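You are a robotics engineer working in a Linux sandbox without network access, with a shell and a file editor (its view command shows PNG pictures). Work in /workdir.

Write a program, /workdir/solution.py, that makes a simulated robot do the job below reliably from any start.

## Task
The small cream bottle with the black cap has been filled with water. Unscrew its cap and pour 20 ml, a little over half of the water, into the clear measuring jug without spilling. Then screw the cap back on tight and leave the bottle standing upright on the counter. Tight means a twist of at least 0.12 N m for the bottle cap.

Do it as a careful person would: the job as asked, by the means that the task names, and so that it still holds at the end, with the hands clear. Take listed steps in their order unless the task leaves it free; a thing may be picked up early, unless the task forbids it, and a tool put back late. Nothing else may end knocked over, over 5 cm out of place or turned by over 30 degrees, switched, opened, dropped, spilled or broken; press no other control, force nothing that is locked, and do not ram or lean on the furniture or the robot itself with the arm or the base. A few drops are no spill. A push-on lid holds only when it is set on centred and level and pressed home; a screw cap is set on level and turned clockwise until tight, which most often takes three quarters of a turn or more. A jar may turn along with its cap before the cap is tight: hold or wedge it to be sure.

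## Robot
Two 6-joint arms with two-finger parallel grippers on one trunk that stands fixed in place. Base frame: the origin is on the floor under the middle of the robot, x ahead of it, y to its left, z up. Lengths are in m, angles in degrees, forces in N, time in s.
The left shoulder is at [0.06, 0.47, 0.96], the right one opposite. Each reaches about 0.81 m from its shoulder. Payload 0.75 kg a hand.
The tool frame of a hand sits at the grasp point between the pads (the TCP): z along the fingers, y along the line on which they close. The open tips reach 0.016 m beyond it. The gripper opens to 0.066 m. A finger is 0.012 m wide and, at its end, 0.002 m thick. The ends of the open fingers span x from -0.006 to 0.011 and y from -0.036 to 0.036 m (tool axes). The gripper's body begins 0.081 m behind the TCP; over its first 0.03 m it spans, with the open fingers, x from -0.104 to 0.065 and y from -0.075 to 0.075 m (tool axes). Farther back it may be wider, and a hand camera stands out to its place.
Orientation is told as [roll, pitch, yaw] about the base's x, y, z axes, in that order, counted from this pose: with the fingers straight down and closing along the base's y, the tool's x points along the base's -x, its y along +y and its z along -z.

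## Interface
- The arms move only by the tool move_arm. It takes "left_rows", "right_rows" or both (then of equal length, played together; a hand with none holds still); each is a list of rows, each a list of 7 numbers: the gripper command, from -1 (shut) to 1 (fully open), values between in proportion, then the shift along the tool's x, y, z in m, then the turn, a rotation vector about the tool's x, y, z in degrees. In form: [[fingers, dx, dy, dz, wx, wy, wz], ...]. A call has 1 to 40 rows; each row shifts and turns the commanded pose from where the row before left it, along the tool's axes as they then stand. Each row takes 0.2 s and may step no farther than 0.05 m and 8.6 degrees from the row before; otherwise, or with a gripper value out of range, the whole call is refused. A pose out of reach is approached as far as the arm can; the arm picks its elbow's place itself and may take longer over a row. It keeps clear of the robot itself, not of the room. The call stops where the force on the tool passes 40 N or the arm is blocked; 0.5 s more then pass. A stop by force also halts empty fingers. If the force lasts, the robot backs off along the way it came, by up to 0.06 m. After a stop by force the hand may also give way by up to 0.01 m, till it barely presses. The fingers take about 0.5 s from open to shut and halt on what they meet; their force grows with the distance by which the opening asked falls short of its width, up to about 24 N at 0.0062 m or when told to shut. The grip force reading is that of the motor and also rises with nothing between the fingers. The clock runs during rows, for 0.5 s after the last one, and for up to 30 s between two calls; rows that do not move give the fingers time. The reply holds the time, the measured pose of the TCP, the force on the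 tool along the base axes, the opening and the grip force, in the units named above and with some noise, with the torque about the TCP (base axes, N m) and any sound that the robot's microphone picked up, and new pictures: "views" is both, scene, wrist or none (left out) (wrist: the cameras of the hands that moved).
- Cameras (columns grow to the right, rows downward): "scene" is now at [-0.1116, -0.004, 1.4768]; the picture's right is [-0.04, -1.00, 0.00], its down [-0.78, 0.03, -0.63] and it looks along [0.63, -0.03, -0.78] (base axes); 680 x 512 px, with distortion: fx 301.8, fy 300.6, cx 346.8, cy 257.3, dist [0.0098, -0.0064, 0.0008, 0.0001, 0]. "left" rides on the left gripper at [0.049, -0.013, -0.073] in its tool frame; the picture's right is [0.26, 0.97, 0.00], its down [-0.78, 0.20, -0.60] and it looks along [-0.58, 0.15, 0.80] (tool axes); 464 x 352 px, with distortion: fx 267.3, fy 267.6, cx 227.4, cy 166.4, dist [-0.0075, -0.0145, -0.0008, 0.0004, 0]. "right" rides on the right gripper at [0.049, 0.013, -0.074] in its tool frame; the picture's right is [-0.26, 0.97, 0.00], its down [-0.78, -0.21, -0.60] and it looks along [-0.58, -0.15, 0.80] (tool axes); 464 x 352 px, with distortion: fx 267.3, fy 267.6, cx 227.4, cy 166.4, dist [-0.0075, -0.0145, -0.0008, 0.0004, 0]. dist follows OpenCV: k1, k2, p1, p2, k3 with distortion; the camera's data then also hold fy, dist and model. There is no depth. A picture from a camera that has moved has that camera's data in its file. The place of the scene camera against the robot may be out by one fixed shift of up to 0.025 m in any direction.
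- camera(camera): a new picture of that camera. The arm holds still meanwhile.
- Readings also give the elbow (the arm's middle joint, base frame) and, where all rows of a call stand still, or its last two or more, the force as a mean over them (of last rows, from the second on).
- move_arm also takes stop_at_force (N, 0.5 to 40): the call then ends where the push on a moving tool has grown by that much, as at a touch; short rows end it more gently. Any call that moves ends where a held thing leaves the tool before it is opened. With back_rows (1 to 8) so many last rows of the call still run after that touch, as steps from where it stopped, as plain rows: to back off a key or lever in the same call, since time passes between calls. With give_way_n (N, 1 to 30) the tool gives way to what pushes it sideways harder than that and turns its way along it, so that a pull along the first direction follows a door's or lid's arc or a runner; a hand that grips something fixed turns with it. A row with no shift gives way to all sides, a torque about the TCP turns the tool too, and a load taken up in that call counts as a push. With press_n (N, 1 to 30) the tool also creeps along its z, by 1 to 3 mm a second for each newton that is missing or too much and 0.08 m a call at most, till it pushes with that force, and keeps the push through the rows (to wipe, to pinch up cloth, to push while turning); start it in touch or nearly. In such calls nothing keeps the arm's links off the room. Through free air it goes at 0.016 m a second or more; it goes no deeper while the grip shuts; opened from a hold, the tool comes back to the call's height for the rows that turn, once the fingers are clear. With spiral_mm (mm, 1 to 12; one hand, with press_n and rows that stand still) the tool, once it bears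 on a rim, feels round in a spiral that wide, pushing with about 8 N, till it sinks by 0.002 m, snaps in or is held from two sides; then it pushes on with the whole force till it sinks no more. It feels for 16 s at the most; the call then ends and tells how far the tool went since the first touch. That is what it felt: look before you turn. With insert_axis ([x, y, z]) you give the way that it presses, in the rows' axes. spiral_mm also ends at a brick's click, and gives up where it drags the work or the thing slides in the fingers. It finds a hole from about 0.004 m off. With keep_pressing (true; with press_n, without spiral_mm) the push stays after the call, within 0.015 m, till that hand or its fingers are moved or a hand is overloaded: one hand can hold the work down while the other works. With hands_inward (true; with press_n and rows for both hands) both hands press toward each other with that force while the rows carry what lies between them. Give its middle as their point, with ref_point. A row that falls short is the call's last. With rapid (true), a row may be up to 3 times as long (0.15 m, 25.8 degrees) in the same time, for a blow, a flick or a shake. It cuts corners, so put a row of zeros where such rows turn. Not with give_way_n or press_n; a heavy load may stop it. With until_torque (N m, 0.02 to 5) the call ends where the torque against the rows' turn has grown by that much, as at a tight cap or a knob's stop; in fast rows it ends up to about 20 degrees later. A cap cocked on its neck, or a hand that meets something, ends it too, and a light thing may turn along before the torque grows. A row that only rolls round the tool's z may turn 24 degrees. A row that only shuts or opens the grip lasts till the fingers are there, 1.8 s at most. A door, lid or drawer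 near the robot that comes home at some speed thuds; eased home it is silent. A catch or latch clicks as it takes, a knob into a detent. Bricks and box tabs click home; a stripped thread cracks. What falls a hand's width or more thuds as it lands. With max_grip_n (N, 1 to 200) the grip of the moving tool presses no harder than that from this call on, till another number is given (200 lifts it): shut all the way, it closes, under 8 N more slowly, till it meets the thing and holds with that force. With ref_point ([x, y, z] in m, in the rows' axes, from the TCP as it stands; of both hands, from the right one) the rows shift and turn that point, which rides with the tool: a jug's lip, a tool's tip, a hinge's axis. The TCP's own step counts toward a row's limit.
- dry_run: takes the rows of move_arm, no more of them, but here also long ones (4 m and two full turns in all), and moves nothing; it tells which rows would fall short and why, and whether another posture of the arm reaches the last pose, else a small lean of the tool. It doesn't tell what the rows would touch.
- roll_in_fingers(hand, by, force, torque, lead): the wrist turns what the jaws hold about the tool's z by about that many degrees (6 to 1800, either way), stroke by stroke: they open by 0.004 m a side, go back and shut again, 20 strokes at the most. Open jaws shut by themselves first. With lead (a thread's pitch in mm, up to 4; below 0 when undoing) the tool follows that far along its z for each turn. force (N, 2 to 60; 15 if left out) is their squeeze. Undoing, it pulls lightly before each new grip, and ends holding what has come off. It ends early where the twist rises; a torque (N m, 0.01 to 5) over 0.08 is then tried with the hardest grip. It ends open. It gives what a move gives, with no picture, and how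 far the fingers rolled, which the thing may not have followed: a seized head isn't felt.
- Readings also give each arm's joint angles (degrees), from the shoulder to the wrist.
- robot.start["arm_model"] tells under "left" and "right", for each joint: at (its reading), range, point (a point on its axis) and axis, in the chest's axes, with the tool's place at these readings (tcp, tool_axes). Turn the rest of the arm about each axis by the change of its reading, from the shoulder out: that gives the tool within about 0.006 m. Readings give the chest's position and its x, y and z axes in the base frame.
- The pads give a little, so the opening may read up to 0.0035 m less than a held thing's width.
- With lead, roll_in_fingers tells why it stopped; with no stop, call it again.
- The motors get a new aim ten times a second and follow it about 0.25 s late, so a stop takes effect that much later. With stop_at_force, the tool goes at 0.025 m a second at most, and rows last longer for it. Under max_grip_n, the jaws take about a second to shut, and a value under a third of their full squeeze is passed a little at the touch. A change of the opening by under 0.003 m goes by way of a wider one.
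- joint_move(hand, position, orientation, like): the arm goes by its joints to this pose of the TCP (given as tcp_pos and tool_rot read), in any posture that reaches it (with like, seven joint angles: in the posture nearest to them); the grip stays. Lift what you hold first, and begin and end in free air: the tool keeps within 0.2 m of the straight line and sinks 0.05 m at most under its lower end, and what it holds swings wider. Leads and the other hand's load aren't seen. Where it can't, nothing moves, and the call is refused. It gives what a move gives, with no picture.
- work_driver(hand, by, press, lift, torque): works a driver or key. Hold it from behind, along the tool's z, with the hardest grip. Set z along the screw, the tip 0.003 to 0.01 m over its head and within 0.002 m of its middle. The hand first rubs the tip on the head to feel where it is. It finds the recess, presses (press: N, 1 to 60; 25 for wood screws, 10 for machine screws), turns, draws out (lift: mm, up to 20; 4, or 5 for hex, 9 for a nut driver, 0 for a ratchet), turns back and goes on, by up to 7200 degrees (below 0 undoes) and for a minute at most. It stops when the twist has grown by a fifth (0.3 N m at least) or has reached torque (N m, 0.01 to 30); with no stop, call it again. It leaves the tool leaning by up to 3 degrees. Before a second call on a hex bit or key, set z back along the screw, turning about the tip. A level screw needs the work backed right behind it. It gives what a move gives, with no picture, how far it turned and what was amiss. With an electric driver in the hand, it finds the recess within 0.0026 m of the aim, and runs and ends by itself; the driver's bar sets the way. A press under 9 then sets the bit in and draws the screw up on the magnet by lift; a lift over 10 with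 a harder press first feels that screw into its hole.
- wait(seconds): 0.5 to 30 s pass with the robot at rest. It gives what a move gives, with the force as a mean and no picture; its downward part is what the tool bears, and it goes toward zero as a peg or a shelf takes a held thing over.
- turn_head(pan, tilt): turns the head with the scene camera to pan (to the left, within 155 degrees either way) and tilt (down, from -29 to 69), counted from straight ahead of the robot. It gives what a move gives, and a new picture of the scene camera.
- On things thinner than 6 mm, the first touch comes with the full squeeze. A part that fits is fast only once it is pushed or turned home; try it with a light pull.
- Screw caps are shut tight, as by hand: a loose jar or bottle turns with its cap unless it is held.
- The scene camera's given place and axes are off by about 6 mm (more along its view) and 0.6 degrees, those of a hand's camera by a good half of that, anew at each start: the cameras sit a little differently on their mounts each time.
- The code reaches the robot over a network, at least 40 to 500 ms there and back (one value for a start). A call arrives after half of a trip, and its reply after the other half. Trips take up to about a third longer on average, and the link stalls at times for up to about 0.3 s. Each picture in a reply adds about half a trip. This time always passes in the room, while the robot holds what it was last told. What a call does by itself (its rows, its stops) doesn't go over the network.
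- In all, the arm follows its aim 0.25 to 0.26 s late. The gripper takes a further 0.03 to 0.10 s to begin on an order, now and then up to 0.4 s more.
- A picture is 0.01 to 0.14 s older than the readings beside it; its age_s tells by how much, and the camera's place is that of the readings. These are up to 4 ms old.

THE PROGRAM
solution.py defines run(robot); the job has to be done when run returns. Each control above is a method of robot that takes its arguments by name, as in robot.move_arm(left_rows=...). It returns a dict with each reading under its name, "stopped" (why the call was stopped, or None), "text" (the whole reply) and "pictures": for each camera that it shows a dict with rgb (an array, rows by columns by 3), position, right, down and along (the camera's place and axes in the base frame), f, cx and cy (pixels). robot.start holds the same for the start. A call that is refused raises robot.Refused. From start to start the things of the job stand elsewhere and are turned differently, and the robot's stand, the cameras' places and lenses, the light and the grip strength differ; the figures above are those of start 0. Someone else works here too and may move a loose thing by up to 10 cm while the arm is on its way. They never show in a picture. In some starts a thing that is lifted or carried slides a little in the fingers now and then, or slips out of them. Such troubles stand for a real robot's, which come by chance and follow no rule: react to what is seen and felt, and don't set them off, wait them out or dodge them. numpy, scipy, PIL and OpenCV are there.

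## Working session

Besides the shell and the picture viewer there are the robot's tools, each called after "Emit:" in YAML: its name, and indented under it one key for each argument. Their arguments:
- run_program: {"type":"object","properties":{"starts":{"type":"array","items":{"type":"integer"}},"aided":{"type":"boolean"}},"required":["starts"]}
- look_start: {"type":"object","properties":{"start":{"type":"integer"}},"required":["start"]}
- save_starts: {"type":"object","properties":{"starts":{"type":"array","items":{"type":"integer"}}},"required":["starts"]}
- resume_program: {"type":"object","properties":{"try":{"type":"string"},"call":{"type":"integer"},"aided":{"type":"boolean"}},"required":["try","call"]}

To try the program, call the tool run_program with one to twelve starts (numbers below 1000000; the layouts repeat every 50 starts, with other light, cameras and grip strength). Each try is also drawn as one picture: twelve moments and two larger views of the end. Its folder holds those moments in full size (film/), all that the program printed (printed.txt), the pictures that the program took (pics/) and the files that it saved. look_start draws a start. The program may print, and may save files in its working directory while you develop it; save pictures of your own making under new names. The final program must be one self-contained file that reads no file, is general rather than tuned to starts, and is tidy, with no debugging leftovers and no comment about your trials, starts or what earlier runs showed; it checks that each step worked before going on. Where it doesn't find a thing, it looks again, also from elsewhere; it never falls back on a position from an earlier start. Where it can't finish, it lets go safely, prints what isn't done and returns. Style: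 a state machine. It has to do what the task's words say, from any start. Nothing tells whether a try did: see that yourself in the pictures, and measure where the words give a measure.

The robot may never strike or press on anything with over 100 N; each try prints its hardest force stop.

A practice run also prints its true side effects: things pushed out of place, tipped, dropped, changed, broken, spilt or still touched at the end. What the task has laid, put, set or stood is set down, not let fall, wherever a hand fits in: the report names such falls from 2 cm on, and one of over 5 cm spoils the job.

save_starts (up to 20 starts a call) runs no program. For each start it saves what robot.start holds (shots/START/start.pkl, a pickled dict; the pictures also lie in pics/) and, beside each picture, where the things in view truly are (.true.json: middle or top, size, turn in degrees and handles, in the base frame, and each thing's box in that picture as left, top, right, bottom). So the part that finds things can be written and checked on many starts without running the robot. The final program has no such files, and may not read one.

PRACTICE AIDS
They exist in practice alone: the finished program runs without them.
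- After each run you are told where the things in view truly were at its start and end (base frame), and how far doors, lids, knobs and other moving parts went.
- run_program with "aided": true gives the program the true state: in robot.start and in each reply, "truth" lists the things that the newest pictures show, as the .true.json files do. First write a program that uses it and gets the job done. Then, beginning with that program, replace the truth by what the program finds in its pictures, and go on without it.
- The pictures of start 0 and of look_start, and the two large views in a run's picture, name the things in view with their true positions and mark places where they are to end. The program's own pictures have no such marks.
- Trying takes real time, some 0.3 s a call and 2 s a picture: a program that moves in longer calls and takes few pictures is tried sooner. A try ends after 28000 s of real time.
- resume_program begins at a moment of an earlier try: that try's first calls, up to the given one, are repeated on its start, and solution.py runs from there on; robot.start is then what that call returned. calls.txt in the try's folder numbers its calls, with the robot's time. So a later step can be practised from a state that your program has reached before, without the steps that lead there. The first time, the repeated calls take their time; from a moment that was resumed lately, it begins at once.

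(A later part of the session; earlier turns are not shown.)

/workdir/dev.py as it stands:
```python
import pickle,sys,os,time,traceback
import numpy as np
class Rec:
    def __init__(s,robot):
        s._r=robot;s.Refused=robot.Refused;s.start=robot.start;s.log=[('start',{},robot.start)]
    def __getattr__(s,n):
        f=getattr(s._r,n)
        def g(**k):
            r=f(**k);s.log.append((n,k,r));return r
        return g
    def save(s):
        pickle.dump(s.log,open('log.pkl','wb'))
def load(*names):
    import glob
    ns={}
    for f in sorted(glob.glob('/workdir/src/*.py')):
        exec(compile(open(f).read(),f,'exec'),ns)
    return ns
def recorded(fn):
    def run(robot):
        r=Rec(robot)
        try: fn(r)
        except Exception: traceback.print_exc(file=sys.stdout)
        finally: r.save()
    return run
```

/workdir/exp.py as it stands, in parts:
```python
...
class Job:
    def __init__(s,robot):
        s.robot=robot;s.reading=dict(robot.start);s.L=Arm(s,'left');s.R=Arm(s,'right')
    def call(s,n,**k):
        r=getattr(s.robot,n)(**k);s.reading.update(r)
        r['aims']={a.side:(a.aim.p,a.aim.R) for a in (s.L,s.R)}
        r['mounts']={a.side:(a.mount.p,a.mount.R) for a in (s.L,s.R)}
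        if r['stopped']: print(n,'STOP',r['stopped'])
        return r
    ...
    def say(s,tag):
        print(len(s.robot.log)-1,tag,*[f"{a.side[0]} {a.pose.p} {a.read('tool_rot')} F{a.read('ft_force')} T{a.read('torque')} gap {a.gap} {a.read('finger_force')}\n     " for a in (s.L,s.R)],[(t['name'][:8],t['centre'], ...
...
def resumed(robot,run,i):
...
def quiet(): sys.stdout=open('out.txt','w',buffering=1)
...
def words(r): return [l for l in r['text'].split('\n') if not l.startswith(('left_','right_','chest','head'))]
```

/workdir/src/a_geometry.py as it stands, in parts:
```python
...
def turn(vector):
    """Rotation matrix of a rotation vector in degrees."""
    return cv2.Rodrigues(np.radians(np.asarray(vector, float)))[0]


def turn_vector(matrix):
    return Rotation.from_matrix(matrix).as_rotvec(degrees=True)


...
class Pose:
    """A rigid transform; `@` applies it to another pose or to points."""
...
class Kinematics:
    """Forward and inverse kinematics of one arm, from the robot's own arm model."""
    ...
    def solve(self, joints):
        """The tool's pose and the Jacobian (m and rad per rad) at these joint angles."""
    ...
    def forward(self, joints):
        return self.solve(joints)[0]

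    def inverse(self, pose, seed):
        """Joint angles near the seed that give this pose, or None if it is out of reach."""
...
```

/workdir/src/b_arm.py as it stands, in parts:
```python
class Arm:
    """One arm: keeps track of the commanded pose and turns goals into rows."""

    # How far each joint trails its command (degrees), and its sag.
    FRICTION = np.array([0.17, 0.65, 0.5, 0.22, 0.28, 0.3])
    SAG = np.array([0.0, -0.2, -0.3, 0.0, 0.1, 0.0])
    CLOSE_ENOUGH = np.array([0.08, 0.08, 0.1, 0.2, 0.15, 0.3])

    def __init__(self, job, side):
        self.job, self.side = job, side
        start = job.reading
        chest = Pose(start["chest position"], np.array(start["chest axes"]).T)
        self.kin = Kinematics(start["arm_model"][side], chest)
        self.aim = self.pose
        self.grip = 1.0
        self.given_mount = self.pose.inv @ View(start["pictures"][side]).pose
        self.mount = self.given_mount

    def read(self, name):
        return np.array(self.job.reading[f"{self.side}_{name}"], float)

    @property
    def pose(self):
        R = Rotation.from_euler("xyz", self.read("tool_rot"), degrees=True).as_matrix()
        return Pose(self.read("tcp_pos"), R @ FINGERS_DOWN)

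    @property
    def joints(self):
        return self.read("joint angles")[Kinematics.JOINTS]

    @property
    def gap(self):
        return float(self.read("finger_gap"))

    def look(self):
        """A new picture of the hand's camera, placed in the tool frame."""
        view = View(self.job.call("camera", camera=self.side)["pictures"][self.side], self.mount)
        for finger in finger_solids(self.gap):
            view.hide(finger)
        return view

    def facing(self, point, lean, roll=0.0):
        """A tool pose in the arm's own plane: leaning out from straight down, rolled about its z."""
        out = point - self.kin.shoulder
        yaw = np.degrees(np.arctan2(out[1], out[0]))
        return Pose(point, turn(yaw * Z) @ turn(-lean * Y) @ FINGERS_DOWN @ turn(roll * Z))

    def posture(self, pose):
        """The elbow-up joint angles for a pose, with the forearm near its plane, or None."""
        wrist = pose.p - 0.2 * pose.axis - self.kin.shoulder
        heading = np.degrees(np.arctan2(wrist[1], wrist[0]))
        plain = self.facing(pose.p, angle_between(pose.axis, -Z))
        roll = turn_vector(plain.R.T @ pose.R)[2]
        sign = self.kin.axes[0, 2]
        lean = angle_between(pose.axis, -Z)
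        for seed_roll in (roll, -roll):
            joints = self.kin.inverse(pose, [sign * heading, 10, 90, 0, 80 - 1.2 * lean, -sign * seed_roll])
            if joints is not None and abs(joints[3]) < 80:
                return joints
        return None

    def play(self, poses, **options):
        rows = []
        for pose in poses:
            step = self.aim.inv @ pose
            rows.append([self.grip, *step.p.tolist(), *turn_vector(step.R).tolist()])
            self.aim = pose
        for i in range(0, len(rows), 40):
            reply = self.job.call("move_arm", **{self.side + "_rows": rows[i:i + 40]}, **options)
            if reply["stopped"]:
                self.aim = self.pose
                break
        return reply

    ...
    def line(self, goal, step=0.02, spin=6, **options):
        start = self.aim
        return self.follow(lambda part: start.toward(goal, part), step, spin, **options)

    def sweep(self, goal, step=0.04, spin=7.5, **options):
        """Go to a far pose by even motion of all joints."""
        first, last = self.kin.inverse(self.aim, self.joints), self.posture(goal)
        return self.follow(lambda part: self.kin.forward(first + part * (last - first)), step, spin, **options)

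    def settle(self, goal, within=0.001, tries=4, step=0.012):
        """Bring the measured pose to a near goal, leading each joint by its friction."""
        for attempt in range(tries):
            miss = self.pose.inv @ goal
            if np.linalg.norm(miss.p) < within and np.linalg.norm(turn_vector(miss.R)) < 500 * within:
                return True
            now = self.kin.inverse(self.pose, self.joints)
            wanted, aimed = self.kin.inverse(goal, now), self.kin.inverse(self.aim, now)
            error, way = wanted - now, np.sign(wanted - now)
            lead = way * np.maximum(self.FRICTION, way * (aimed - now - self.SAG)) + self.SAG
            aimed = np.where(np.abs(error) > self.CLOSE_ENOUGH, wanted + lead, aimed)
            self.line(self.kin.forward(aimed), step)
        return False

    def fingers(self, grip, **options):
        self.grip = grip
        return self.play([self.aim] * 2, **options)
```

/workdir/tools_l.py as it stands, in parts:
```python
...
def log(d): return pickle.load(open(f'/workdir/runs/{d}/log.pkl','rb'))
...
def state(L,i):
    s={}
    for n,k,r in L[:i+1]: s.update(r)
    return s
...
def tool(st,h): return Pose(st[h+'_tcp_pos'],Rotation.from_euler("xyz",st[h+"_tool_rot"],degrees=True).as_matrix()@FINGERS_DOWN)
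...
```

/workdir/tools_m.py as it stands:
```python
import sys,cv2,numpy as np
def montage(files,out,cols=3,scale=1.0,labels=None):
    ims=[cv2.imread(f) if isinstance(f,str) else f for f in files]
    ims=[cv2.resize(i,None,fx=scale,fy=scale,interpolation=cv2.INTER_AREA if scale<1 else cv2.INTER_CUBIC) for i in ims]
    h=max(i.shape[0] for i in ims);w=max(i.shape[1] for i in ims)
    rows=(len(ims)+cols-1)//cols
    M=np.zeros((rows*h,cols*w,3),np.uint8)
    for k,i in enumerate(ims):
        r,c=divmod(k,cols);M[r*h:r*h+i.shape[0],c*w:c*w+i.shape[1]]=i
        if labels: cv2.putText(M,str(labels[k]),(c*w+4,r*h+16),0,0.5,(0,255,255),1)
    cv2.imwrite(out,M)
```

View /workdir/tmp/a.png

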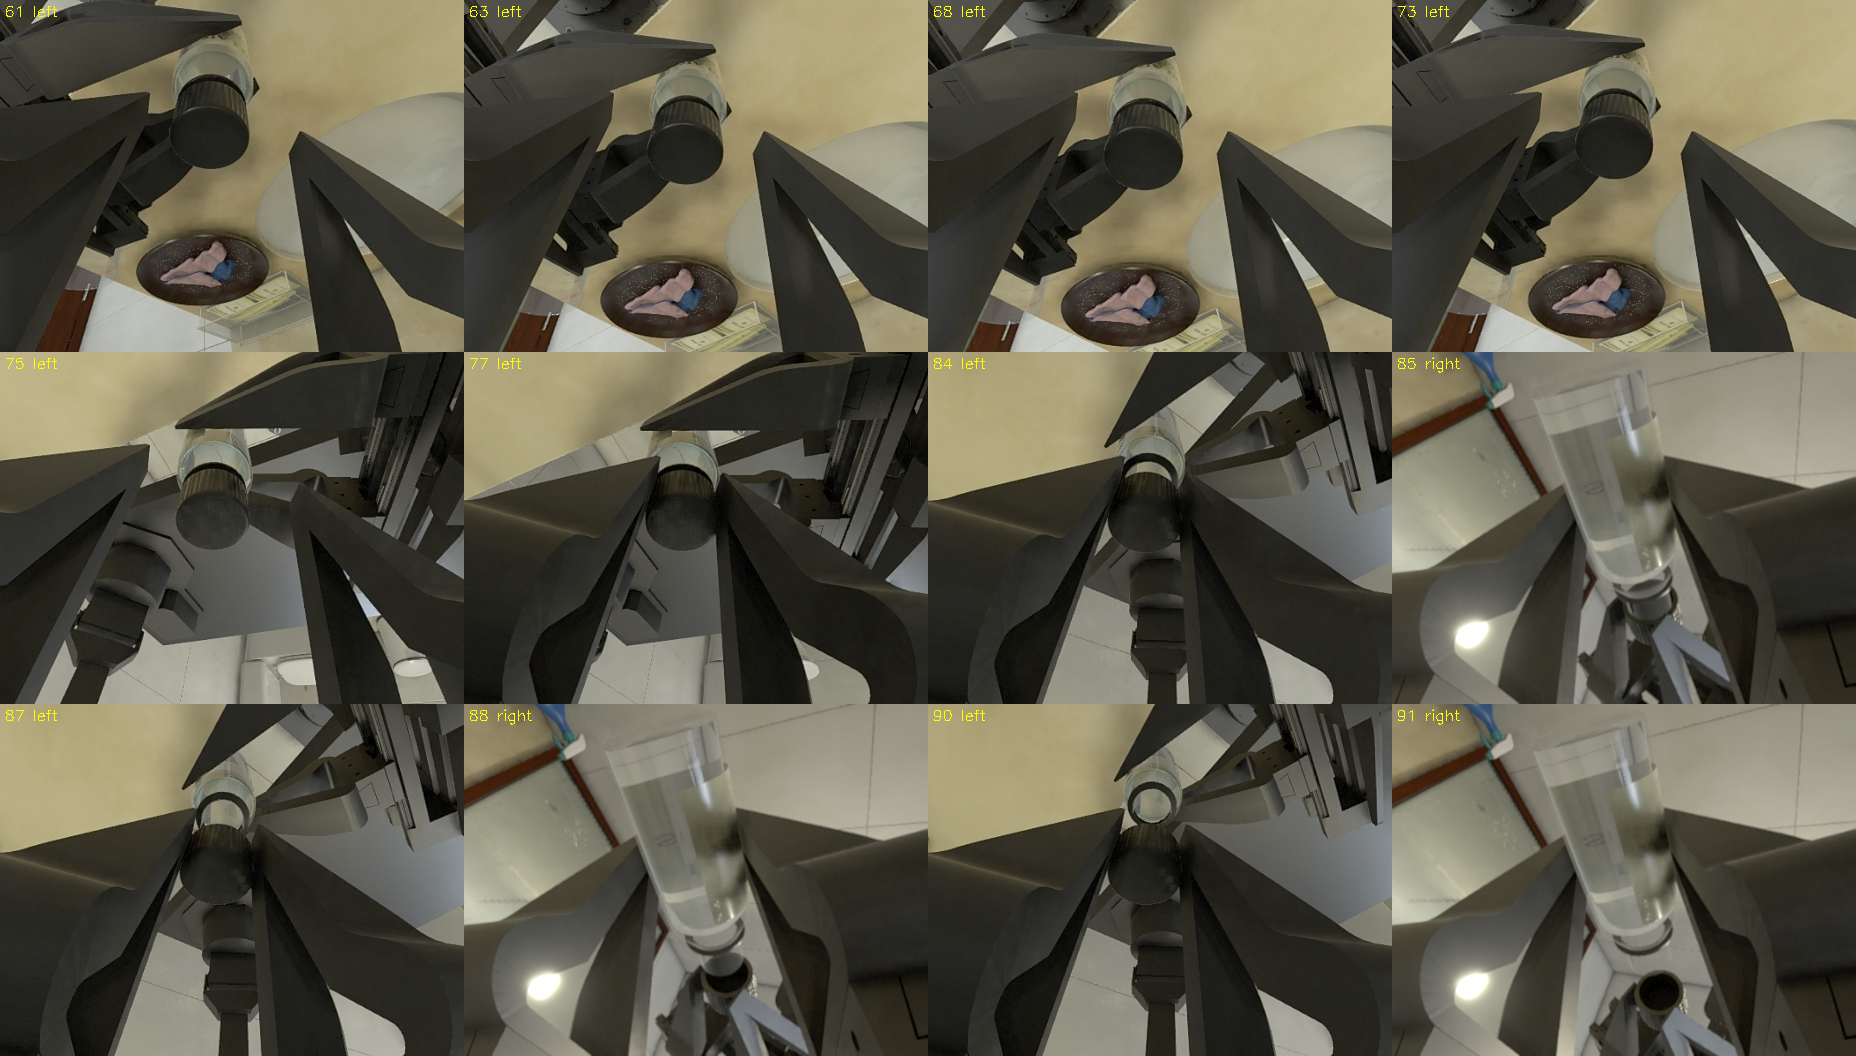

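```bash
cd /workdir; cat > tmp/s.py <<'E'
import sys;sys.path.insert(0,'/workdir')
from tools_l import *
Lg=log('009_start2')
st=Lg[0][2];chest=Pose(st["chest position"], np.array(st["chest axes"]).T)
np.set_printoptions(precision=2,suppress=True,linewidth=200,formatter={'float':'{:7.2f}'.format})
for h,rng in (('left',range(58,92)),('right',range(43,92))):
  K=Kinematics(st['arm_model'][h],chest);print(h)
  for i in rng:
    n,k,r=Lg[i]
    if n!='move_arm': continue
    s=state(Lg,i);q0=np.array(s[h+'_joint angles'])[K.JOINTS];q=K.inverse(tool(s,h),q0);a=K.inverse(Pose(*s['aims'][h]),q0)
    print(i,s['time'],'*' if h+'_rows' in k else ' ',q,a-q,np.array(s[h+'_ft_force']))
E
python tmp/s.py
```

```text
left
58 101.3 * [  51.69    5.36   78.05   -0.50   96.93   -0.12] [  -0.34   -0.17   -0.20    0.50    0.08    0.06] [  -2.00    1.30   -0.10]
60 101.8 * [  51.56    5.43   77.90   -0.40   97.01   -0.14] [  -0.21   -0.24   -0.06    0.40   -0.00    0.08] [   0.40   -0.30    1.80]
62 104.2 * [  50.92    8.21   74.08    2.19  103.37   -0.22] [  -0.21    0.61   -0.97    0.45    0.60    0.17] [ -11.00   12.50  -10.70]
64 106.3 * [  50.92    9.33   72.42    2.20  105.21   -0.16] [  -0.21    0.35   -0.64    0.45    0.38    0.10] [ -11.60   13.50  -10.70]
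65 107.8 * [  50.91    9.32   72.53    2.29  105.12   -0.24] [  -0.21   -1.10    0.42    0.36   -0.30    0.18] [   6.70   -7.60    4.60]
66 109.2 * [  50.88    9.28   72.70    2.29  104.98   -0.18] [  -0.17   -1.31    0.46    0.35   -0.17    0.12] [  10.20  -13.10    9.50]
67 110.7 * [  50.85    9.25   72.85    1.87  104.96   -0.31] [  -0.15   -1.49    0.31   -0.00   -0.14    0.26] [   9.40  -12.50    4.80]
69 112.8 * [  51.20    9.24   71.37    1.71  106.05   -0.07] [   0.07   -1.68   -0.06    0.16   -0.27    0.02] [  -1.00    2.70   -9.10]
70 114.2 * [  51.21    9.15   71.69    1.49  105.51   -0.24] [  -0.28   -1.77    0.61    0.38   -0.39    0.18] [  11.60  -15.80    8.50]
71 115.7 * [  51.01    8.96   72.32    1.88  105.28   -0.34] [  -0.19   -1.67    0.39    0.35   -0.16    0.28] [  11.70  -15.30    9.20]
72 117.3 * [  51.18    9.39   71.63    1.81  105.23   -0.09] [   0.09    0.11   -0.32    0.42   -0.10    0.35] [  -9.90   13.50  -10.80]
74 123.9 * [  51.37    9.57   71.35    1.81  105.18 -164.60] [  -0.09   -0.13    0.02    0.41   -0.15   -0.14] [  -3.80    5.60   -3.60]
76 126.1 * [  51.31    9.62   71.22    1.79  105.16 -164.56] [  -0.03   -0.17    0.15    0.43   -0.14   -0.18] [   2.20   -1.60    6.60]
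78 129.9 * [  51.04    9.60   71.26    1.20  105.34 -110.31] [   0.25   -0.09   -0.09    0.99   -0.13    0.58] [   2.50    1.10    3.80]
79 132.9 * [  51.01    9.57   71.18    1.24  105.69  -55.44] [   0.27   -0.00   -0.23    0.96   -0.29    0.71] [  -2.70    7.40    0.30]
80 136.0 * [  51.22    9.67   70.90    1.48  105.88   -0.32] [   0.05   -0.05   -0.17    0.75   -0.30    0.60] [  -9.00   12.80   -3.40]
81 139.1 * [  51.50    9.67   70.75    1.87  105.90   54.68] [  -0.26   -0.02   -0.19    0.41   -0.19    0.59] [  -8.00    8.80   -5.50]
82 142.1 * [  51.59    9.71   70.41    2.13  105.93  109.63] [  -0.36   -0.04   -0.01    0.15   -0.13    0.63] [  -9.10    8.20   -8.20]
83 145.2 * [  51.41    9.92   68.93    1.95  107.03  164.70] [  -0.20    0.11   -0.18    0.31    0.04    0.59] [  -9.90   12.40  -10.40]
86 147.6 * [  51.38   11.05   64.40    1.86  110.49  164.75] [  -0.25    0.08   -0.10    0.44   -0.07    0.60] [ -10.40   14.30  -12.00]
89 150.1 * [  51.38   12.33   59.67    1.89  113.94  164.76] [  -0.32    0.18   -0.29    0.46    0.01    0.66] [ -12.60   14.00  -14.50]
right
43 80.5   [  71.23   18.72  105.48   -0.31  -32.77    0.54] [   0.10   -1.07   -0.18    0.53   -0.38    0.27] [   0.70    2.40   -1.80]
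44 83.3 * [  71.51   28.94   92.84    0.43  -30.97   -0.70] [   0.16   -0.06   -0.78    0.10    0.12    0.36] [  -4.10  -16.00   -0.30]
45 85.0 * [  71.55   28.96   92.76   -0.86  -31.04    0.04] [   0.12   -1.38   -0.70    0.63   -0.37    0.28] [  -0.10   -0.50   -2.10]
46 86.5 * [  71.58   28.94   93.02    0.35  -31.12   -0.20] [   0.09   -1.89    0.04    0.28   -0.49    0.52] [   5.60   14.20   -1.90]
47 88.2 * [  71.61   28.88   92.85   -0.36  -31.25   -0.02] [   0.07   -2.34   -0.78    0.14   -0.35    0.34] [  -0.60    0.70   -6.90]
49 91.2 * [  71.35   34.06   83.93   -0.54  -27.24    0.36] [  -0.02   -0.15   -0.84    0.75    0.33   -0.04] [  -6.00  -17.40    1.40]
50 92.8 * [  71.38   34.06   83.65   -0.25  -26.63   -0.22] [   0.29   -1.45   -0.57    0.99   -0.27   -0.12] [   1.20   -4.40   -2.60]
51 94.3 * [  71.57   34.05   84.16    0.39  -27.05   -0.42] [   0.23   -2.05   -0.07    0.60   -0.51    0.09] [   7.00   16.80   -2.30]
52 96.0 * [  71.65   33.84   83.74   -0.54  -27.30   -0.44] [   0.15   -2.43   -0.65    0.31   -0.49    0.70] [   0.70    0.10   -8.00]
55 98.8 * [  71.17   33.76   83.68   -0.50  -27.41    0.00] [   0.63   -2.35   -0.59    0.27   -0.38    0.26] [   1.90    2.70   -3.20]
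58 101.3   [  71.59   33.69   83.68   -0.66  -27.41   -0.15] [   0.20   -2.28   -0.60    0.43   -0.38    0.41] [   2.40    4.50   -0.20]
60 101.8   [  71.63   33.77   83.60   -0.80  -27.38    0.18] [   0.17   -2.36   -0.51    0.58   -0.41    0.09] [   1.40    5.50   -6.60]
62 104.2   [  71.64   33.70   83.61   -0.78  -27.47    0.10] [   0.16   -2.29   -0.52    0.56   -0.32    0.16] [   1.40    5.20   -5.50]
64 106.3   [  71.63   33.61   83.59   -1.02  -27.45    0.35] [   0.17   -2.20   -0.51    0.79   -0.34   -0.08] [   1.10    6.50   -5.70]
65 107.8   [  71.65   33.61   83.53   -0.76  -27.48    0.06] [   0.15   -2.20   -0.44    0.53   -0.31    0.20] [   1.50    6.90   -4.90]
66 109.2   [  71.66   33.59   83.49   -0.72  -27.46    0.06] [   0.13   -2.17   -0.40    0.50   -0.33    0.20] [   2.10    6.80   -4.30]
67 110.7   [  71.64   33.51   83.51   -0.99  -27.44    0.32] [   0.16   -2.10   -0.42    0.76   -0.35   -0.06] [   2.80    6.80   -4.50]
69 112.8   [  71.64   33.47   83.52   -1.00  -27.52    0.30] [   0.16   -2.06   -0.43    0.77   -0.28   -0.03] [   1.50    6.20   -4.90]
70 114.2   [  71.65   33.43   83.51   -0.97  -27.48    0.30] [   0.15   -2.01   -0.42    0.75   -0.31   -0.03] [   2.70    6.60   -4.20]
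71 115.7   [  71.65   33.41   83.46   -0.97  -27.51    0.25] [   0.14   -2.00   -0.37    0.74   -0.29    0.01] [   1.80    6.00   -4.10]
72 117.3   [  71.66   33.37   83.44   -0.94  -27.47    0.25] [   0.13   -1.95   -0.36    0.72   -0.32    0.01] [   1.80    6.30   -4.00]
74 123.9   [  71.68   33.22   83.50   -0.92  -27.51    0.24] [   0.12   -1.81   -0.41    0.69   -0.28    0.02] [   0.90    6.80   -2.80]
76 126.1   [  71.69   33.17   83.53   -0.88  -27.50    0.22] [   0.10   -1.76   -0.45    0.66   -0.29    0.04] [   1.60    4.70   -4.20]
78 129.9   [  71.58   33.16   83.61   -0.90  -27.51    0.76] [   0.22   -1.74   -0.52    0.68   -0.28   -0.50] [   1.40    1.90   -4.20]
79 132.9   [  71.36   33.18   83.63   -0.93  -27.54    1.24] [   0.44   -1.77   -0.54    0.71   -0.26   -0.98] [   1.10    0.60   -3.70]
80 136.0   [  71.21   33.13   83.62   -0.83  -27.44    1.65] [   0.59   -1.72   -0.54    0.61   -0.35   -1.39] [   2.00    0.00   -4.00]
81 139.1   [  71.25   33.12   83.63   -0.74  -27.44    1.12] [   0.54   -1.71   -0.54    0.51   -0.35   -0.86] [   2.10    1.10   -4.10]
82 142.1   [  71.54   33.08   83.60   -0.77  -27.42    0.58] [   0.26   -1.66   -0.51    0.55   -0.37   -0.32] [   1.00    2.60   -3.40]
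83 145.2   [  71.72   33.03   83.53   -0.81  -27.42    0.29] [   0.07   -1.62   -0.44    0.59   -0.37   -0.02] [   1.20    2.60   -2.40]
86 147.6   [  71.71   33.03   83.51   -1.06  -27.50    0.48] [   0.09   -1.62   -0.42    0.84   -0.30   -0.22] [   0.00    3.30   -2.40]
89 150.1   [  71.72   32.96   83.52   -0.82  -27.44    0.30] [   0.08   -1.54   -0.43    0.60   -0.35   -0.03] [   0.70    1.10   -2.10]
```

```bash
cd /workdir; cat > solution.py <<'E'
import sys;sys.path.insert(0,'/workdir')
from exp import *
@dev.recorded
def run(robot):
    quiet()
    j=Job(robot);L,R=j.L,j.R
    rng=np.random.default_rng(int(abs(L.pose.p[0])*1e4))
    def probe(A,g):
        A.sweep(g)
        for k in range(14):
            q=A.kin.inverse(A.aim,A.joints)
            d=rng.choice([-1,1],6)*rng.uniform(.3,1.3,6)*np.array([1,2.5,2.5,1.5,1.5,1.5])
            q0=A.posture(g);d=np.where(np.abs(q+d-q0)>np.array([1.5,3,3,2,2,2]),-d,d)
            A.line(A.kin.forward(q+d),.012)
    for p,lean in (((.3,.17,1.09),0),((.3,.25,.97),0),((.45,.1,.97),0),((.5,.05,.97),30)):
        probe(L,L.facing(np.array(p),lean))
    L.sweep(L.facing(np.array([.25,.47,1.15]),0))
    for p,lean in (((.4,-.15,1.05),90),((.27,.1,1.05),90),((.29,.17,1.04),90)):
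        probe(R,R.facing(np.array(p),lean))
E
```

```text
(no output)
```

Emit:
run_program:
  starts: [3,4,6]
  aided: true

```text
start 3: the program ran to its end; ended at 207 s after 106 calls; force stops 0; side effects: none; picture: runs/010_start3/film.png
truly, at the start (base frame, m): shower gel bottle middle [0.477, 0.129, 0.845], turned -114.0 degrees; measuring jug middle [0.36, -0.007, 0.872], turned 134.0 degrees; bottle cap middle [0.477, 0.129, 0.886], turned -114.0 degrees
truly, at the end (base frame, m): shower gel bottle middle [0.477, 0.129, 0.845], turned -114.0 degrees; measuring jug middle [0.36, -0.007, 0.872], turned 134.0 degrees; bottle cap middle [0.477, 0.129, 0.886], turned -114.0 degrees

start 4: the program ran to its end; ended at 214 s after 106 calls; force stops 0; side effects: none; picture: runs/010_start4/film.png
truly, at the start (base frame, m): shower gel bottle middle [0.418, 0.109, 0.845], turned 123.0 degrees; measuring jug middle [0.406, -0.043, 0.872], turned 109.0 degrees; bottle cap middle [0.418, 0.109, 0.886], turned 123.0 degrees
truly, at the end (base frame, m): shower gel bottle middle [0.418, 0.109, 0.845], turned 123.0 degrees; measuring jug middle [0.492, -0.057, 0.872], turned 97.0 degrees
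truly, parts that move: towel ring turns from 0 (shut) to 100 (open) degrees: 0 at the start, 0 to 0 on the way, 0 at the end

start 6: the program ran to its end; ended at 192 s after 106 calls; force stops 0; side effects: none; picture: runs/010_start6/film.png
truly, at the start (base frame, m): shower gel bottle middle [0.328, 0.206, 0.845], turned -133.0 degrees; measuring jug middle [0.414, 0.003, 0.872], turned 154.0 degrees; bottle cap middle [0.328, 0.206, 0.886], turned -133.0 degrees
truly, at the end (base frame, m): shower gel bottle middle [0.328, 0.206, 0.845], turned -133.0 degrees; measuring jug middle [0.418, -0.013, 0.872], turned 138.0 degrees; bottle cap middle [0.328, 0.206, 0.886], turned -133.0 degrees
truly, parts that move: basin stopper slides from 0 (shut) to 13 (open) mm: 13 at the start, 13 to 13 on the way, 13 at the end
```

```bash
cd /workdir; cat > tmp/s.py <<'E'
import sys;sys.path.insert(0,'/workdir')
from tools_l import *
np.set_printoptions(precision=2,suppress=True,linewidth=200,formatter={'float':'{:6.2f}'.format})
for d in ('010_start3','010_start4','010_start6'):
  Lg=log(d);st=Lg[0][2];chest=Pose(st["chest position"], np.array(st["chest axes"]).T)
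  K={h:Kinematics(st['arm_model'][h],chest) for h in ('left','right')};rows=[];prev={};jug=None
  for i,(n,k,r) in enumerate(Lg):
    if n!='move_arm': continue
    h='left' if 'left_rows' in k else 'right'
    s=state(Lg,i);q0=np.array(s[h+'_joint angles'])[K[h].JOINTS];q=K[h].inverse(tool(s,h),q0);a=K[h].inverse(Pose(*s['aims'][h]),q0)
    t=[t for t in s['truth'] if 'jug' in t['name']]
    if t and t[0]['centre']!=jug: jug=t[0]['centre'];print('jug',i,jug,h,s[h+'_tcp_pos'])
    if h in prev and np.abs(q-prev[h]).max()<6: rows[-1].append((q,q-prev[h],a-q))
    else: rows.append([])
    prev[h]=q
  for g in rows:
    if len(g)<5: continue
    q,dq,ld=map(np.array,zip(*g))
    f=lambda sg,fn:np.array([fn(ld[sg*dq[:,c]>.3,c]) if (sg*dq[:,c]>.3).sum() else np.nan for c in range(6)])
    print(q.mean(0),'+',f(1,np.mean),'-',f(-1,np.mean),'sd',(f(1,np.std)+f(-1,np.std))/2)
    if d=='010_start3' and g is rows[0]:
      for x in g: print('    ',x[1],x[2])
E
python tmp/s.py
```

```text
jug 1 [0.36, -0.007, 0.872] left [0.3022, 0.168, 1.0855]
[ 51.60   5.32  78.37   0.23  96.97   0.23] + [  0.11   0.72   0.24   0.17   0.25  -0.02] - [ -0.23  -1.19  -0.55  -0.08  -0.12  -0.33] sd [  0.08   0.12   0.19   0.07   0.18   0.15]
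     [  0.74  -2.40   2.69   0.92   0.70   0.37] [  0.26  -1.11   0.14   0.16   0.40   0.12]
     [  0.52   0.09   0.00  -0.92  -0.49  -0.31] [  0.21   0.86  -0.65  -0.15   0.07  -0.46]
     [ -0.65   1.86  -2.85  -1.30  -1.32  -1.19] [ -0.08   0.53  -0.37  -0.01  -0.29   0.01]
     [ -0.39   1.46   1.51   1.00   1.05   0.91] [ -0.20   0.73   0.31   0.11   0.48   0.21]
     [ -0.62   0.00   1.47   1.46  -0.69   0.85] [ -0.24  -1.11   0.48   0.12  -0.28   0.01]
     [  0.57  -2.69  -1.28  -1.25  -1.31  -0.97] [  0.07  -1.08  -0.83  -0.18  -0.05  -0.33]
     [ -0.80   0.62   1.71   0.86   0.89  -1.10] [ -0.28   0.84   0.01   0.22   0.57  -0.47]
     [  0.65   0.13  -2.30  -1.55  -0.36   0.09] [  0.06  -0.86  -0.55  -0.02  -0.31   0.08]
     [  0.37   0.03  -0.02   0.39   0.41   1.31] [  0.05   0.16   0.49   0.11   0.07  -0.22]
     [  0.89  -1.39  -0.35  -0.81   1.45   0.57] [  0.03  -1.39  -0.22  -0.04   0.06  -0.02]
     [ -0.33   0.83  -1.84   1.39   0.48   1.26] [ -0.31   0.78  -0.51   0.32   0.09  -0.02]
     [ -1.08   0.03   0.29   0.74   0.47  -0.96] [ -0.29  -0.71   0.58   0.16   0.08  -0.33]
     [  0.72   1.11   1.60  -0.26  -0.91   0.67] [  0.07   0.70   0.23  -0.22   0.03  -0.19]
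     [ -0.03  -0.06  -0.67   0.76  -1.75  -1.58] [ -0.23  -0.51  -0.83   0.15  -0.04  -0.42]
[ 42.29  -3.54 111.79   0.20  71.90  -0.50] + [  0.17   0.69   0.40   0.03   0.42   0.18] - [ -0.12  -0.97  -0.53  -0.31  -0.16  -0.13] sd [  0.10   0.05   0.12   0.09   0.14   0.14]
[ 43.34  40.70  45.57  -0.06  93.35   0.16] + [  0.17   0.27   0.58  -0.01  -0.07   0.09] - [ -0.11  -2.19   0.15  -0.40  -0.42  -0.24] sd [  0.05   0.10   0.31   0.09   0.25   0.13]
[ 43.75  33.57  63.91  -0.30  52.66   0.21] + [  0.11   0.29   0.64   0.05  -0.10   0.06] - [ -0.14  -2.21   0.01  -0.17  -0.53  -0.30] sd [  0.04   0.11   0.17   0.15   0.19   0.20]
[ 43.47  -0.58 135.08  -0.36 -43.94  -0.43] + [  0.21   0.13   0.46   0.19  -0.34   0.48] - [ -0.07  -1.42  -0.52  -0.04  -0.42   0.41] sd [  0.11   0.09   0.05   0.26   0.16   0.20]
[ 69.00  21.21 105.08  -0.01 -33.72  -0.31] + [  0.25  -0.08   0.20   0.33  -0.24   0.59] - [ -0.04  -2.35  -0.65  -0.02  -0.41   0.65] sd [  0.07   0.07   0.13   0.27   0.18   0.18]
[ 70.32  34.25  84.34  -0.22 -26.70  -0.92] + [  0.21  -0.26   0.28   0.27  -0.32   0.62] - [ -0.05  -2.64  -0.67   0.15  -0.54   0.53] sd [  0.04   0.05   0.10   0.39   0.21   0.32]
jug 1 [0.406, -0.043, 0.872] left [0.2999, 0.1723, 1.0946]
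jug 38 [0.488, -0.042, 0.872] left [0.4484, 0.1036, 0.9711]
jug 46 [0.494, -0.055, 0.872] left [0.5008, 0.0518, 0.951]
jug 47 [0.494, -0.056, 0.872] left [0.5075, 0.0451, 0.9671]
jug 50 [0.493, -0.053, 0.874] left [0.4945, 0.0502, 0.9527]
jug 51 [0.495, -0.054, 0.873] left [0.4971, 0.0492, 0.9523]
jug 52 [0.492, -0.057, 0.872] left [0.5113, 0.0577, 0.9552]
[ 51.59   5.51  77.75  -0.01  97.00  -0.03] + [  0.12   0.67   0.52   0.10  -0.04   0.11] - [ -0.15  -1.41  -0.28  -0.00  -0.40  -0.17] sd [  0.10   0.08   0.20   0.09   0.16   0.12]
[ 42.40  -3.13 112.69   0.16  72.00  -0.33] + [  0.09   0.78   0.39   0.04   0.23   0.09] - [ -0.18  -1.07  -0.35  -0.20  -0.34  -0.14] sd [  0.12   0.10   0.10   0.11   0.13   0.17]
[ 43.20  41.60  46.41  -0.32  94.25   0.55] + [  0.19   0.10   0.85   0.06  -0.30   0.09] - [ -0.19  -2.40   0.33  -0.26  -0.57  -0.33] sd [  0.07   0.13   0.20   0.11   0.19   0.20]
[ 43.48  33.67  64.66   0.06  53.39   0.20] + [  0.10   0.29   0.76   0.12  -0.27  -0.11] - [ -0.12  -1.72  -0.24   0.01  -0.66  -0.33] sd [  0.06   0.26   0.24   0.18   0.20   0.21]
[ 43.47  -1.13 135.74   0.17 -44.40   0.49] + [  0.16   0.77   0.15   0.49   0.24  -0.44] - [  0.05  -0.77  -0.68   0.02   0.04  -0.48] sd [  0.11   0.09   0.08   0.30   0.22   0.25]
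[ 69.89  20.40 104.87   0.02 -35.07  -0.03] + [  0.08   0.60   0.25  -0.11   0.28   0.51] - [ -0.17  -1.32  -0.73  -0.16  -0.18   0.18] sd [  0.08   0.10   0.13   0.27   0.16   0.19]
[ 70.75  33.23  84.42   0.44 -27.43  -0.39] + [  0.06   0.51   0.13  -0.28   0.32   0.56] - [ -0.18  -1.61  -0.90  -0.44   0.01   0.53] sd [  0.07   0.10   0.14   0.31   0.23   0.32]
jug 1 [0.414, 0.003, 0.872] left [0.2985, 0.1712, 1.09]
jug 46 [0.419, -0.004, 0.872] left [0.5014, 0.0502, 0.9509]
jug 55 [0.419, -0.005, 0.872] left [0.4982, 0.0554, 0.9415]
jug 56 [0.419, -0.011, 0.873] left [0.4974, 0.0353, 0.9628]
jug 57 [0.42, -0.011, 0.872] left [0.5033, 0.039, 0.9546]
jug 58 [0.419, -0.011, 0.872] left [0.4994, 0.0446, 0.9464]
jug 59 [0.418, -0.012, 0.872] left [0.494, 0.0529, 0.9302]
jug 60 [0.418, -0.013, 0.872] left [0.5008, 0.0511, 0.9553]
[ 51.44   5.60  77.75  -0.87  97.15   0.09] + [ -0.11   0.30   0.38   0.30   0.08   0.05] - [ -0.36  -1.52  -0.34   0.12  -0.33  -0.34] sd [  0.07   0.09   0.16   0.09   0.14   0.13]
[ 42.68  -3.85 111.22  -0.22  72.16  -0.30] + [ -0.06   0.33   0.37   0.25  -0.01   0.05] - [ -0.31  -1.31  -0.41  -0.02  -0.18  -0.21] sd [  0.04   0.12   0.16   0.08   0.16   0.13]
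[ 43.40  41.47  46.81   0.11  93.41   0.24] + [  0.10  -0.10   0.54   0.20  -0.12   0.22] - [ -0.24  -2.37  -0.00  -0.07  -0.43  -0.17] sd [  0.04   0.20   0.27   0.11   0.25   0.11]
[ 43.59  33.66  64.58  -0.08  52.85  -0.56] + [  0.00   0.18   0.31   0.26  -0.19   0.04] - [ -0.23  -2.22  -0.18   0.04  -0.32  -0.23] sd [  0.08   0.24   0.21   0.19   0.17   0.17]
[ 43.09  -0.84 136.18   0.03 -44.43  -0.73] + [  0.11   0.15   0.37   0.06  -0.13   0.50] - [ -0.05  -1.32  -0.51  -0.05  -0.53   0.37] sd [  0.08   0.10   0.09   0.21   0.17   0.17]
[ 69.37  21.97 103.76   0.12 -33.93  -1.17] + [  0.08  -0.22   0.29  -0.20  -0.40   0.91] - [ -0.10  -2.21  -0.55  -0.19  -0.54   0.71] sd [  0.07   0.04   0.09   0.21   0.14   0.18]
[ 70.08  35.17  84.33   0.09 -27.12  -1.03] + [  0.13  -0.33   0.21  -0.08  -0.10   1.03] - [ -0.12  -2.63  -0.63  -0.25  -0.41   0.74] sd [  0.06   0.05   0.13   0.37   0.23   0.35]
```

```bash
cd /workdir; python - <<'E'
s=open('src/b_arm.py').read()
a=s.index('    # How far each joint trails');b=s.index('    def __init__(self, job, side)')
s=s[:a]+'''    # How readily each joint is used for a fine correction (degrees).
    NIMBLE = np.array([2.0, 0.25, 0.6, 2.0, 2.0, 4.0])

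'''+s[b:]
s=s.replace("        self.grip = 1.0\n","        self.grip = 1.0\n        self.sag = np.array([0.0, -0.4, 0.0, 0.0, 0.0, 0.0])\n")
a=s.index('    def settle(');b=s.index('    def fingers(')
s=s[:a]+'''    @property
    def friction(self):
        """By how many degrees each joint trails its command."""
        stretch = np.linalg.norm((self.pose.p - self.kin.shoulder)[:2])
        return np.array([0.14, np.interp(stretch, [0.33, 0.6], [0.85, 1.2]), 0.42, 0.14, 0.18, 0.15])

    def learn_sag(self, before):
        """Update the steady part of the gap between command and joint, after a free move."""
        now, aimed = (self.kin.inverse(pose, self.joints) for pose in (self.pose, self.aim))
        if now is not None and aimed is not None:
            lead, moved, friction = aimed - now, now - before, self.friction
            self.sag = np.where(np.abs(moved) > 0.3, lead - np.sign(moved) * friction,
                                np.clip(self.sag, lead - friction, lead + friction))

    def nudge(self, goal, fine=False):
        """One correction toward a near goal, leading each joint by its friction."""
        now = self.kin.inverse(self.pose, self.joints)
        if fine:
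            tool, jacobian = self.kin.solve(now)
            weight = 1 / np.r_[[0.0005] * 3, [np.radians(0.8)] * 3]
            J = weight[:, None] * jacobian * np.radians(self.NIMBLE)
            error = weight * np.r_[goal.p - tool.p, np.radians(turn_vector(goal.R @ tool.R.T))]
            change = self.NIMBLE * np.linalg.solve(J.T @ J + np.eye(6), J.T @ error)
        else:
            change = self.kin.inverse(goal, now) - now
        moving = np.abs(change) > [0.03, 0.2, 0.12, 0.08, 0.08, 0.3]
        self.line(self.kin.forward(now + self.sag + moving * (change + np.sign(change) * self.friction)), 0.01)

    def rest(self):
        """Command the pose that the arm has, so that it does not creep."""
        self.line(self.kin.forward(self.kin.inverse(self.pose, self.joints) + self.sag))

    def settle(self, goal, within=0.001, tries=8):
        """Bring the measured pose to a near goal."""
        for attempt in range(tries):
            miss = self.pose.inv @ goal
            off, askew = np.linalg.norm(miss.p), np.linalg.norm(turn_vector(miss.R))
            if off < within and askew < 1.2:
                break
            self.nudge(goal, fine=off < 0.003 and askew < 1.2)
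        self.rest()
        return attempt, off, askew

'''+s[b:]
s=s.replace('''        rows = []
        for pose in poses:''','''        rows, before = [], self.kin.inverse(self.pose, self.joints)
        for pose in poses:''').replace('''                self.aim = self.pose
                break
        return reply''','''                self.aim = self.pose
                return reply
        self.learn_sag(before)
        return reply''')
open('src/b_arm.py','w').write(s)
E
cat > solution.py <<'E'
import sys;sys.path.insert(0,'/workdir')
from exp import *
@dev.recorded
def run(robot):
    quiet()
    j=Job(robot);L,R=j.L,j.R
    rng=np.random.default_rng(int(abs(L.pose.p[0])*1e4))
    def probe(A,g):
        A.sweep(g)
        for k in range(8):
            goal=g@Pose(rng.normal(0,.004,3),turn(rng.normal(0,1,3)))
            t=A.settle(goal,.0008);e=np.linalg.norm(A.pose.p-goal.p);p=A.pose.p
            if k%4==3: j.call('wait',seconds=15)
            print(A.side,t[0],round(t[1]*1000,1),round(t[2],1),'after rest',round(e*1000,1),'creep',(A.pose.p-p)*1000,A.sag)
    for p,lean in (((.3,.17,1.09),0),((.45,.2,1.0),0)):
        probe(L,L.facing(np.array(p),lean))
    L.sweep(L.facing(np.array([.25,.47,1.15]),0))
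    for p,lean in (((.29,.17,1.04),90),):
        probe(R,R.facing(np.array(p),lean))
E
```

```text
(no output)
```

Emit:
run_program:
  starts: [3,6]
  aided: true

```text
start 3: the program ran to its end; ended at 263 s after 118 calls; force stops 0; side effects: none; picture: runs/011_start3/film.png
truly, at the start (base frame, m): shower gel bottle middle [0.477, 0.129, 0.845], turned -114.0 degrees; measuring jug middle [0.36, -0.007, 0.872], turned 134.0 degrees; bottle cap middle [0.477, 0.129, 0.886], turned -114.0 degrees
truly, at the end (base frame, m): shower gel bottle middle [0.477, 0.129, 0.845], turned -114.0 degrees; measuring jug middle [0.36, -0.007, 0.872], turned 134.0 degrees; bottle cap middle [0.477, 0.129, 0.886], turned -114.0 degrees

start 6: the program ran to its end; ended at 248 s after 123 calls; force stops 0; side effects: none; picture: runs/011_start6/film.png
truly, at the start (base frame, m): shower gel bottle middle [0.328, 0.206, 0.845], turned -133.0 degrees; measuring jug middle [0.414, 0.003, 0.872], turned 154.0 degrees; bottle cap middle [0.328, 0.206, 0.886], turned -133.0 degrees
truly, at the end (base frame, m): shower gel bottle middle [0.328, 0.206, 0.845], turned -133.0 degrees; measuring jug middle [0.414, 0.003, 0.872], turned 154.0 degrees; bottle cap middle [0.328, 0.206, 0.886], turned -133.0 degrees
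```

```bash
cd /workdir; cat runs/011_start*/out.txt
```

```text
left 1 0.6 0.3 after rest 0.2 creep [0. 0. 0.] [-0.0606 -0.4    -0.2134  0.2645  0.1765 -0.2075]
left 5 0.8 0.3 after rest 0.7 creep [0. 0. 0.] [ 0.0205 -0.4698 -0.111   0.0076 -0.0822 -0.174 ]
left 3 0.7 0.5 after rest 1.0 creep [0. 0. 0.] [-0.1834 -0.0348 -0.4347  0.2892  0.384  -0.174 ]
left 2 0.6 0.6 after rest 0.3 creep [0.  0.1 1.1] [-0.1013 -0.4772 -0.2151  0.1068  0.051  -0.209 ]
left 4 0.3 0.3 after rest 1.1 creep [0. 0. 0.] [-0.0867 -0.3087 -0.3465  0.0342  0.042  -0.1707]
left 1 0.5 0.1 after rest 0.8 creep [0. 0. 0.] [ 0.0248 -0.3082 -0.3943 -0.0273  0.0899  0.0246]
left 5 0.6 0.3 after rest 1.2 creep [0. 0. 0.] [-0.1494 -0.1727 -0.1262  0.1735  0.0029 -0.1143]
left 2 0.7 0.3 after rest 1.0 creep [-0.4  0.   0.6] [ 0.0683 -0.0378 -0.2541  0.0942  0.3664 -0.1373]
left 5 0.6 0.2 after rest 0.4 creep [0. 0. 0.] [ 0.1154 -0.2117 -0.4361 -0.299   0.2191  0.0807]
left 1 0.7 0.3 after rest 1.6 creep [0. 0. 0.] [ 0.1154 -0.1834  0.1999 -0.0881 -0.278   0.2063]
left 2 0.5 0.3 after rest 1.3 creep [0. 0. 0.] [ 0.0031 -0.6951 -0.1029 -0.1594 -0.1152  0.0767]
left 5 0.6 0.2 after rest 0.7 creep [-0.4  0.6  0.5] [ 0.0124 -0.8576  0.1567 -0.1955 -0.1514  0.1418]
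left 7 0.7 0.3 after rest 0.7 creep [0. 0. 0.] [ 0.1485 -0.5393 -0.3121 -0.0625  0.0551  0.1703]
left 7 0.9 0.3 after rest 1.3 creep [0. 0. 0.] [ 0.0337 -0.4631 -0.0085 -0.2023 -0.0885  0.101 ]
left 2 0.3 0.2 after rest 0.5 creep [0. 0. 0.] [ 0.0414 -0.6955 -0.0258 -0.45   -0.1172  0.1931]
left 4 0.2 0.3 after rest 1.5 creep [ 0.7 -0.3  3.3] [ 0.0605 -0.8525 -0.3994 -0.1483 -0.309   0.1685]
right 4 0.5 0.3 after rest 1.9 creep [0. 0. 0.] [ 0.0172 -1.4423 -0.0699  0.4893 -0.5356  0.2776]
right 2 0.8 0.2 after rest 1.2 creep [0. 0. 0.] [ 0.0396 -1.4423 -0.0699  0.2995 -0.201   0.147 ]
right 3 0.8 0.3 after rest 0.8 creep [0. 0. 0.] [ 0.0102 -1.5771 -0.0977  0.0798 -0.1103  0.3939]
right 2 0.6 0.3 after rest 0.7 creep [-1.   0.5  2.5] [ 0.2071 -1.5424 -0.3997 -0.2286 -0.2149  0.8642]
right 2 0.6 0.5 after rest 1.0 creep [0. 0. 0.] [ 0.0037 -1.4953 -0.3648  0.395  -0.3304  0.5099]
right 2 0.7 0.4 after rest 0.7 creep [0. 0. 0.] [ 0.1074 -1.5051 -0.1624 -0.3626 -0.3204  0.9786]
right 7 1.9 0.2 after rest 1.4 creep [0. 0. 0.] [ 0.1142 -1.3797 -0.0293  0.4342 -0.4631  0.3717]
right 4 0.5 0.2 after rest 0.7 creep [-1.   0.6  1.5] [ 0.219  -1.3797 -0.2169 -0.2191 -0.3437  1.0109]
left 2 0.4 0.3 after rest 0.8 creep [0. 0. 0.] [-0.1384 -0.617   0.203   0.2511 -0.1925  0.0159]
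left 7 0.9 0.3 after rest 0.5 creep [0. 0. 0.] [-0.0737 -0.6774  0.1087  0.363   0.03    0.146 ]
left 4 0.4 0.3 after rest 0.5 creep [0. 0. 0.] [-0.0491 -0.6564  0.1087  0.1941  0.0698 -0.1491]
left 2 0.5 0.1 after rest 0.6 creep [ 0.3 -0.3  1.1] [-0.1173 -0.5109 -0.1316  0.1819 -0.2292 -0.1256]
left 7 0.3 0.5 after rest 0.3 creep [0. 0. 0.] [-0.1126 -0.5109  0.0272  0.228  -0.3624 -0.1154]
left 5 0.5 0.3 after rest 0.5 creep [0. 0. 0.] [-0.2798 -0.6547  0.0333  0.1674 -0.044  -0.0714]
left 1 0.6 0.2 after rest 1.0 creep [0. 0. 0.] [-0.2629 -0.6547  0.0333  0.2141 -0.0022 -0.1694]
left 2 0.5 0.2 after rest 0.6 creep [-0.6 -0.1 -0.2] [-0.217  -0.6754  0.0262  0.1862 -0.0833 -0.2451]
left 1 0.6 0.2 after rest 1.2 creep [0. 0. 0.] [ 0.1006 -1.0373  0.0763 -0.0262  0.0827  0.2421]
left 2 0.7 0.3 after rest 0.8 creep [0. 0. 0.] [-0.0409 -1.0316  0.1901 -0.0545 -0.2351 -0.0134]
left 7 1.4 0.3 after rest 1.7 creep [0. 0. 0.] [-0.0007 -0.8671 -0.0198 -0.1349  0.2826  0.2877]
left 3 0.6 0.3 after rest 0.5 creep [ 0.4 -0.3  1.3] [-0.1327 -0.9706  0.0058  0.1006 -0.2894 -0.1751]
left 2 0.7 0.3 after rest 2.9 creep [0. 0. 0.] [-0.2794 -0.9224  0.26    0.0237 -0.4886 -0.2007]
left 2 0.3 0.2 after rest 1.1 creep [0. 0. 0.] [-0.0342 -0.9874 -0.0518  0.1465  0.4012  0.3745]
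left 2 0.8 0.2 after rest 0.9 creep [0. 0. 0.] [-0.0698 -0.8863 -0.071   0.1465 -0.311   0.1853]
left 4 0.7 0.0 after rest 0.6 creep [ 0.4 -0.1  1.6] [-0.111  -0.9289 -0.1281  0.1398  0.1181  0.1095]
right 4 0.5 0.2 after rest 0.8 creep [0. 0. 0.] [ 0.1729 -1.5283 -0.0362  0.5963 -0.4195  0.171 ]
right 1 0.8 0.3 after rest 0.5 creep [0. 0. 0.] [ 0.1729 -1.4673 -0.079   0.25   -0.5753  0.6135]
right 7 0.5 0.4 after rest 0.5 creep [0. 0. 0.] [ 0.0885 -1.5124  0.0158 -0.2453 -0.5149  0.8126]
right 7 1.0 0.4 after rest 0.8 creep [-0.3 -0.2  1.3] [-0.0093 -1.5124  0.0756 -0.289  -0.3895  0.6006]
right 2 0.7 0.2 after rest 1.7 creep [0. 0. 0.] [ 0.0607 -1.4211 -0.1014  0.4019 -0.3019  0.2718]
right 1 0.7 0.2 after rest 1.5 creep [0. 0. 0.] [-0.0066 -1.2947 -0.1259 -0.0074  0.0826  0.782 ]
right 7 2.0 0.3 after rest 1.0 creep [0. 0. 0.] [ 0.0935 -1.4048 -0.3259  0.9463 -0.2635 -0.0669]
right 3 0.7 0.1 after rest 0.3 creep [0.9 0.3 3.2] [ 0.0807 -1.4048 -0.4021  0.4489 -0.0659  0.2475]
```

```bash
cd /workdir; python - <<'E'
s=open('src/b_arm.py').read()
s=s.replace("self.kin.inverse(self.pose, self.joints) + self.sag))","self.kin.inverse(self.pose, self.joints) + self.sag + self.EASE))")
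s=s.replace("    NIMBLE = np.array([2.0, 0.25, 0.6, 2.0, 2.0, 4.0])\n","    NIMBLE = np.array([2.0, 0.25, 0.6, 2.0, 2.0, 4.0])\n    # Friction is greater upward than downward, so a joint rests a little off its band's middle.\n    EASE = np.array([0.0, 0.25, 0.1, 0.0, 0.0, 0.0])\n")
open('src/b_arm.py','w').write(s)
E
cat > solution.py <<'E'
import sys;sys.path.insert(0,'/workdir')
from exp import *
@dev.recorded
def run(robot):
    quiet()
    j=resumed(robot,'009_start2',91);L,R=j.L,j.R
    L.line(L.aim@Pose([0,0,-.02],turn(165*Z)),spin=8)
    L.sweep(L.facing(np.array([.25,.4,1.15]),0));R.look()
    jug=np.array([.398,-.151,.87])-.015*np.array([np.cos(1.31),np.sin(1.31),0])
    g=R.facing(np.r_[jug[:2],1.04],90);g=R.facing(g.p-.05*g.R[:,1],90)
    R.sweep(g,step=.02);R.look();j.call('turn_head',pan=-15,tilt=45)
    for a in (66,72,76,80,83,86,89):
        R.line(g@Pose(R=turn(-(a-10)*Z)),spin=5)
        r=R.line(g@Pose(R=turn(-a*Z)),spin=1.5);j.say(f'tilt {a}');R.look();j.call('camera',camera='scene')
        r2=j.call('wait',seconds=6);j.say('waited');R.look()
        for x in (r,r2): print(words(x))
        R.line(g,spin=5);j.call('wait',seconds=1);R.look()
E
```

```text
(no output)
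```

Emit:
resume_program:
  try: "009_start2"
  call: 91
  aided: true

```text
start 2: the program ran to its end; ended at 331 s after 69 calls; force stops 0; side effects: gel is still touched; gel/cap is still touched; picture: runs/012_start2/film.png
truly, at the start (base frame, m): shower gel bottle middle [0.311, 0.356, 0.845], turned -132.0 degrees; measuring jug middle [0.398, -0.151, 0.872], turned 75.0 degrees; bottle cap middle [0.311, 0.356, 0.886], turned -132.0 degrees
truly, at the end (base frame, m): shower gel bottle middle [0.44, -0.218, 1.035], turned 167.0 degrees; measuring jug middle [0.398, -0.151, 0.872], turned 75.0 degrees; bottle cap middle [0.26, 0.399, 1.143], turned 41.0 degrees; cleaning cloth middle [0.686, -0.195, 0.818]; round tray middle [0.692, -0.195, 0.815], turned -90.0 degrees
```

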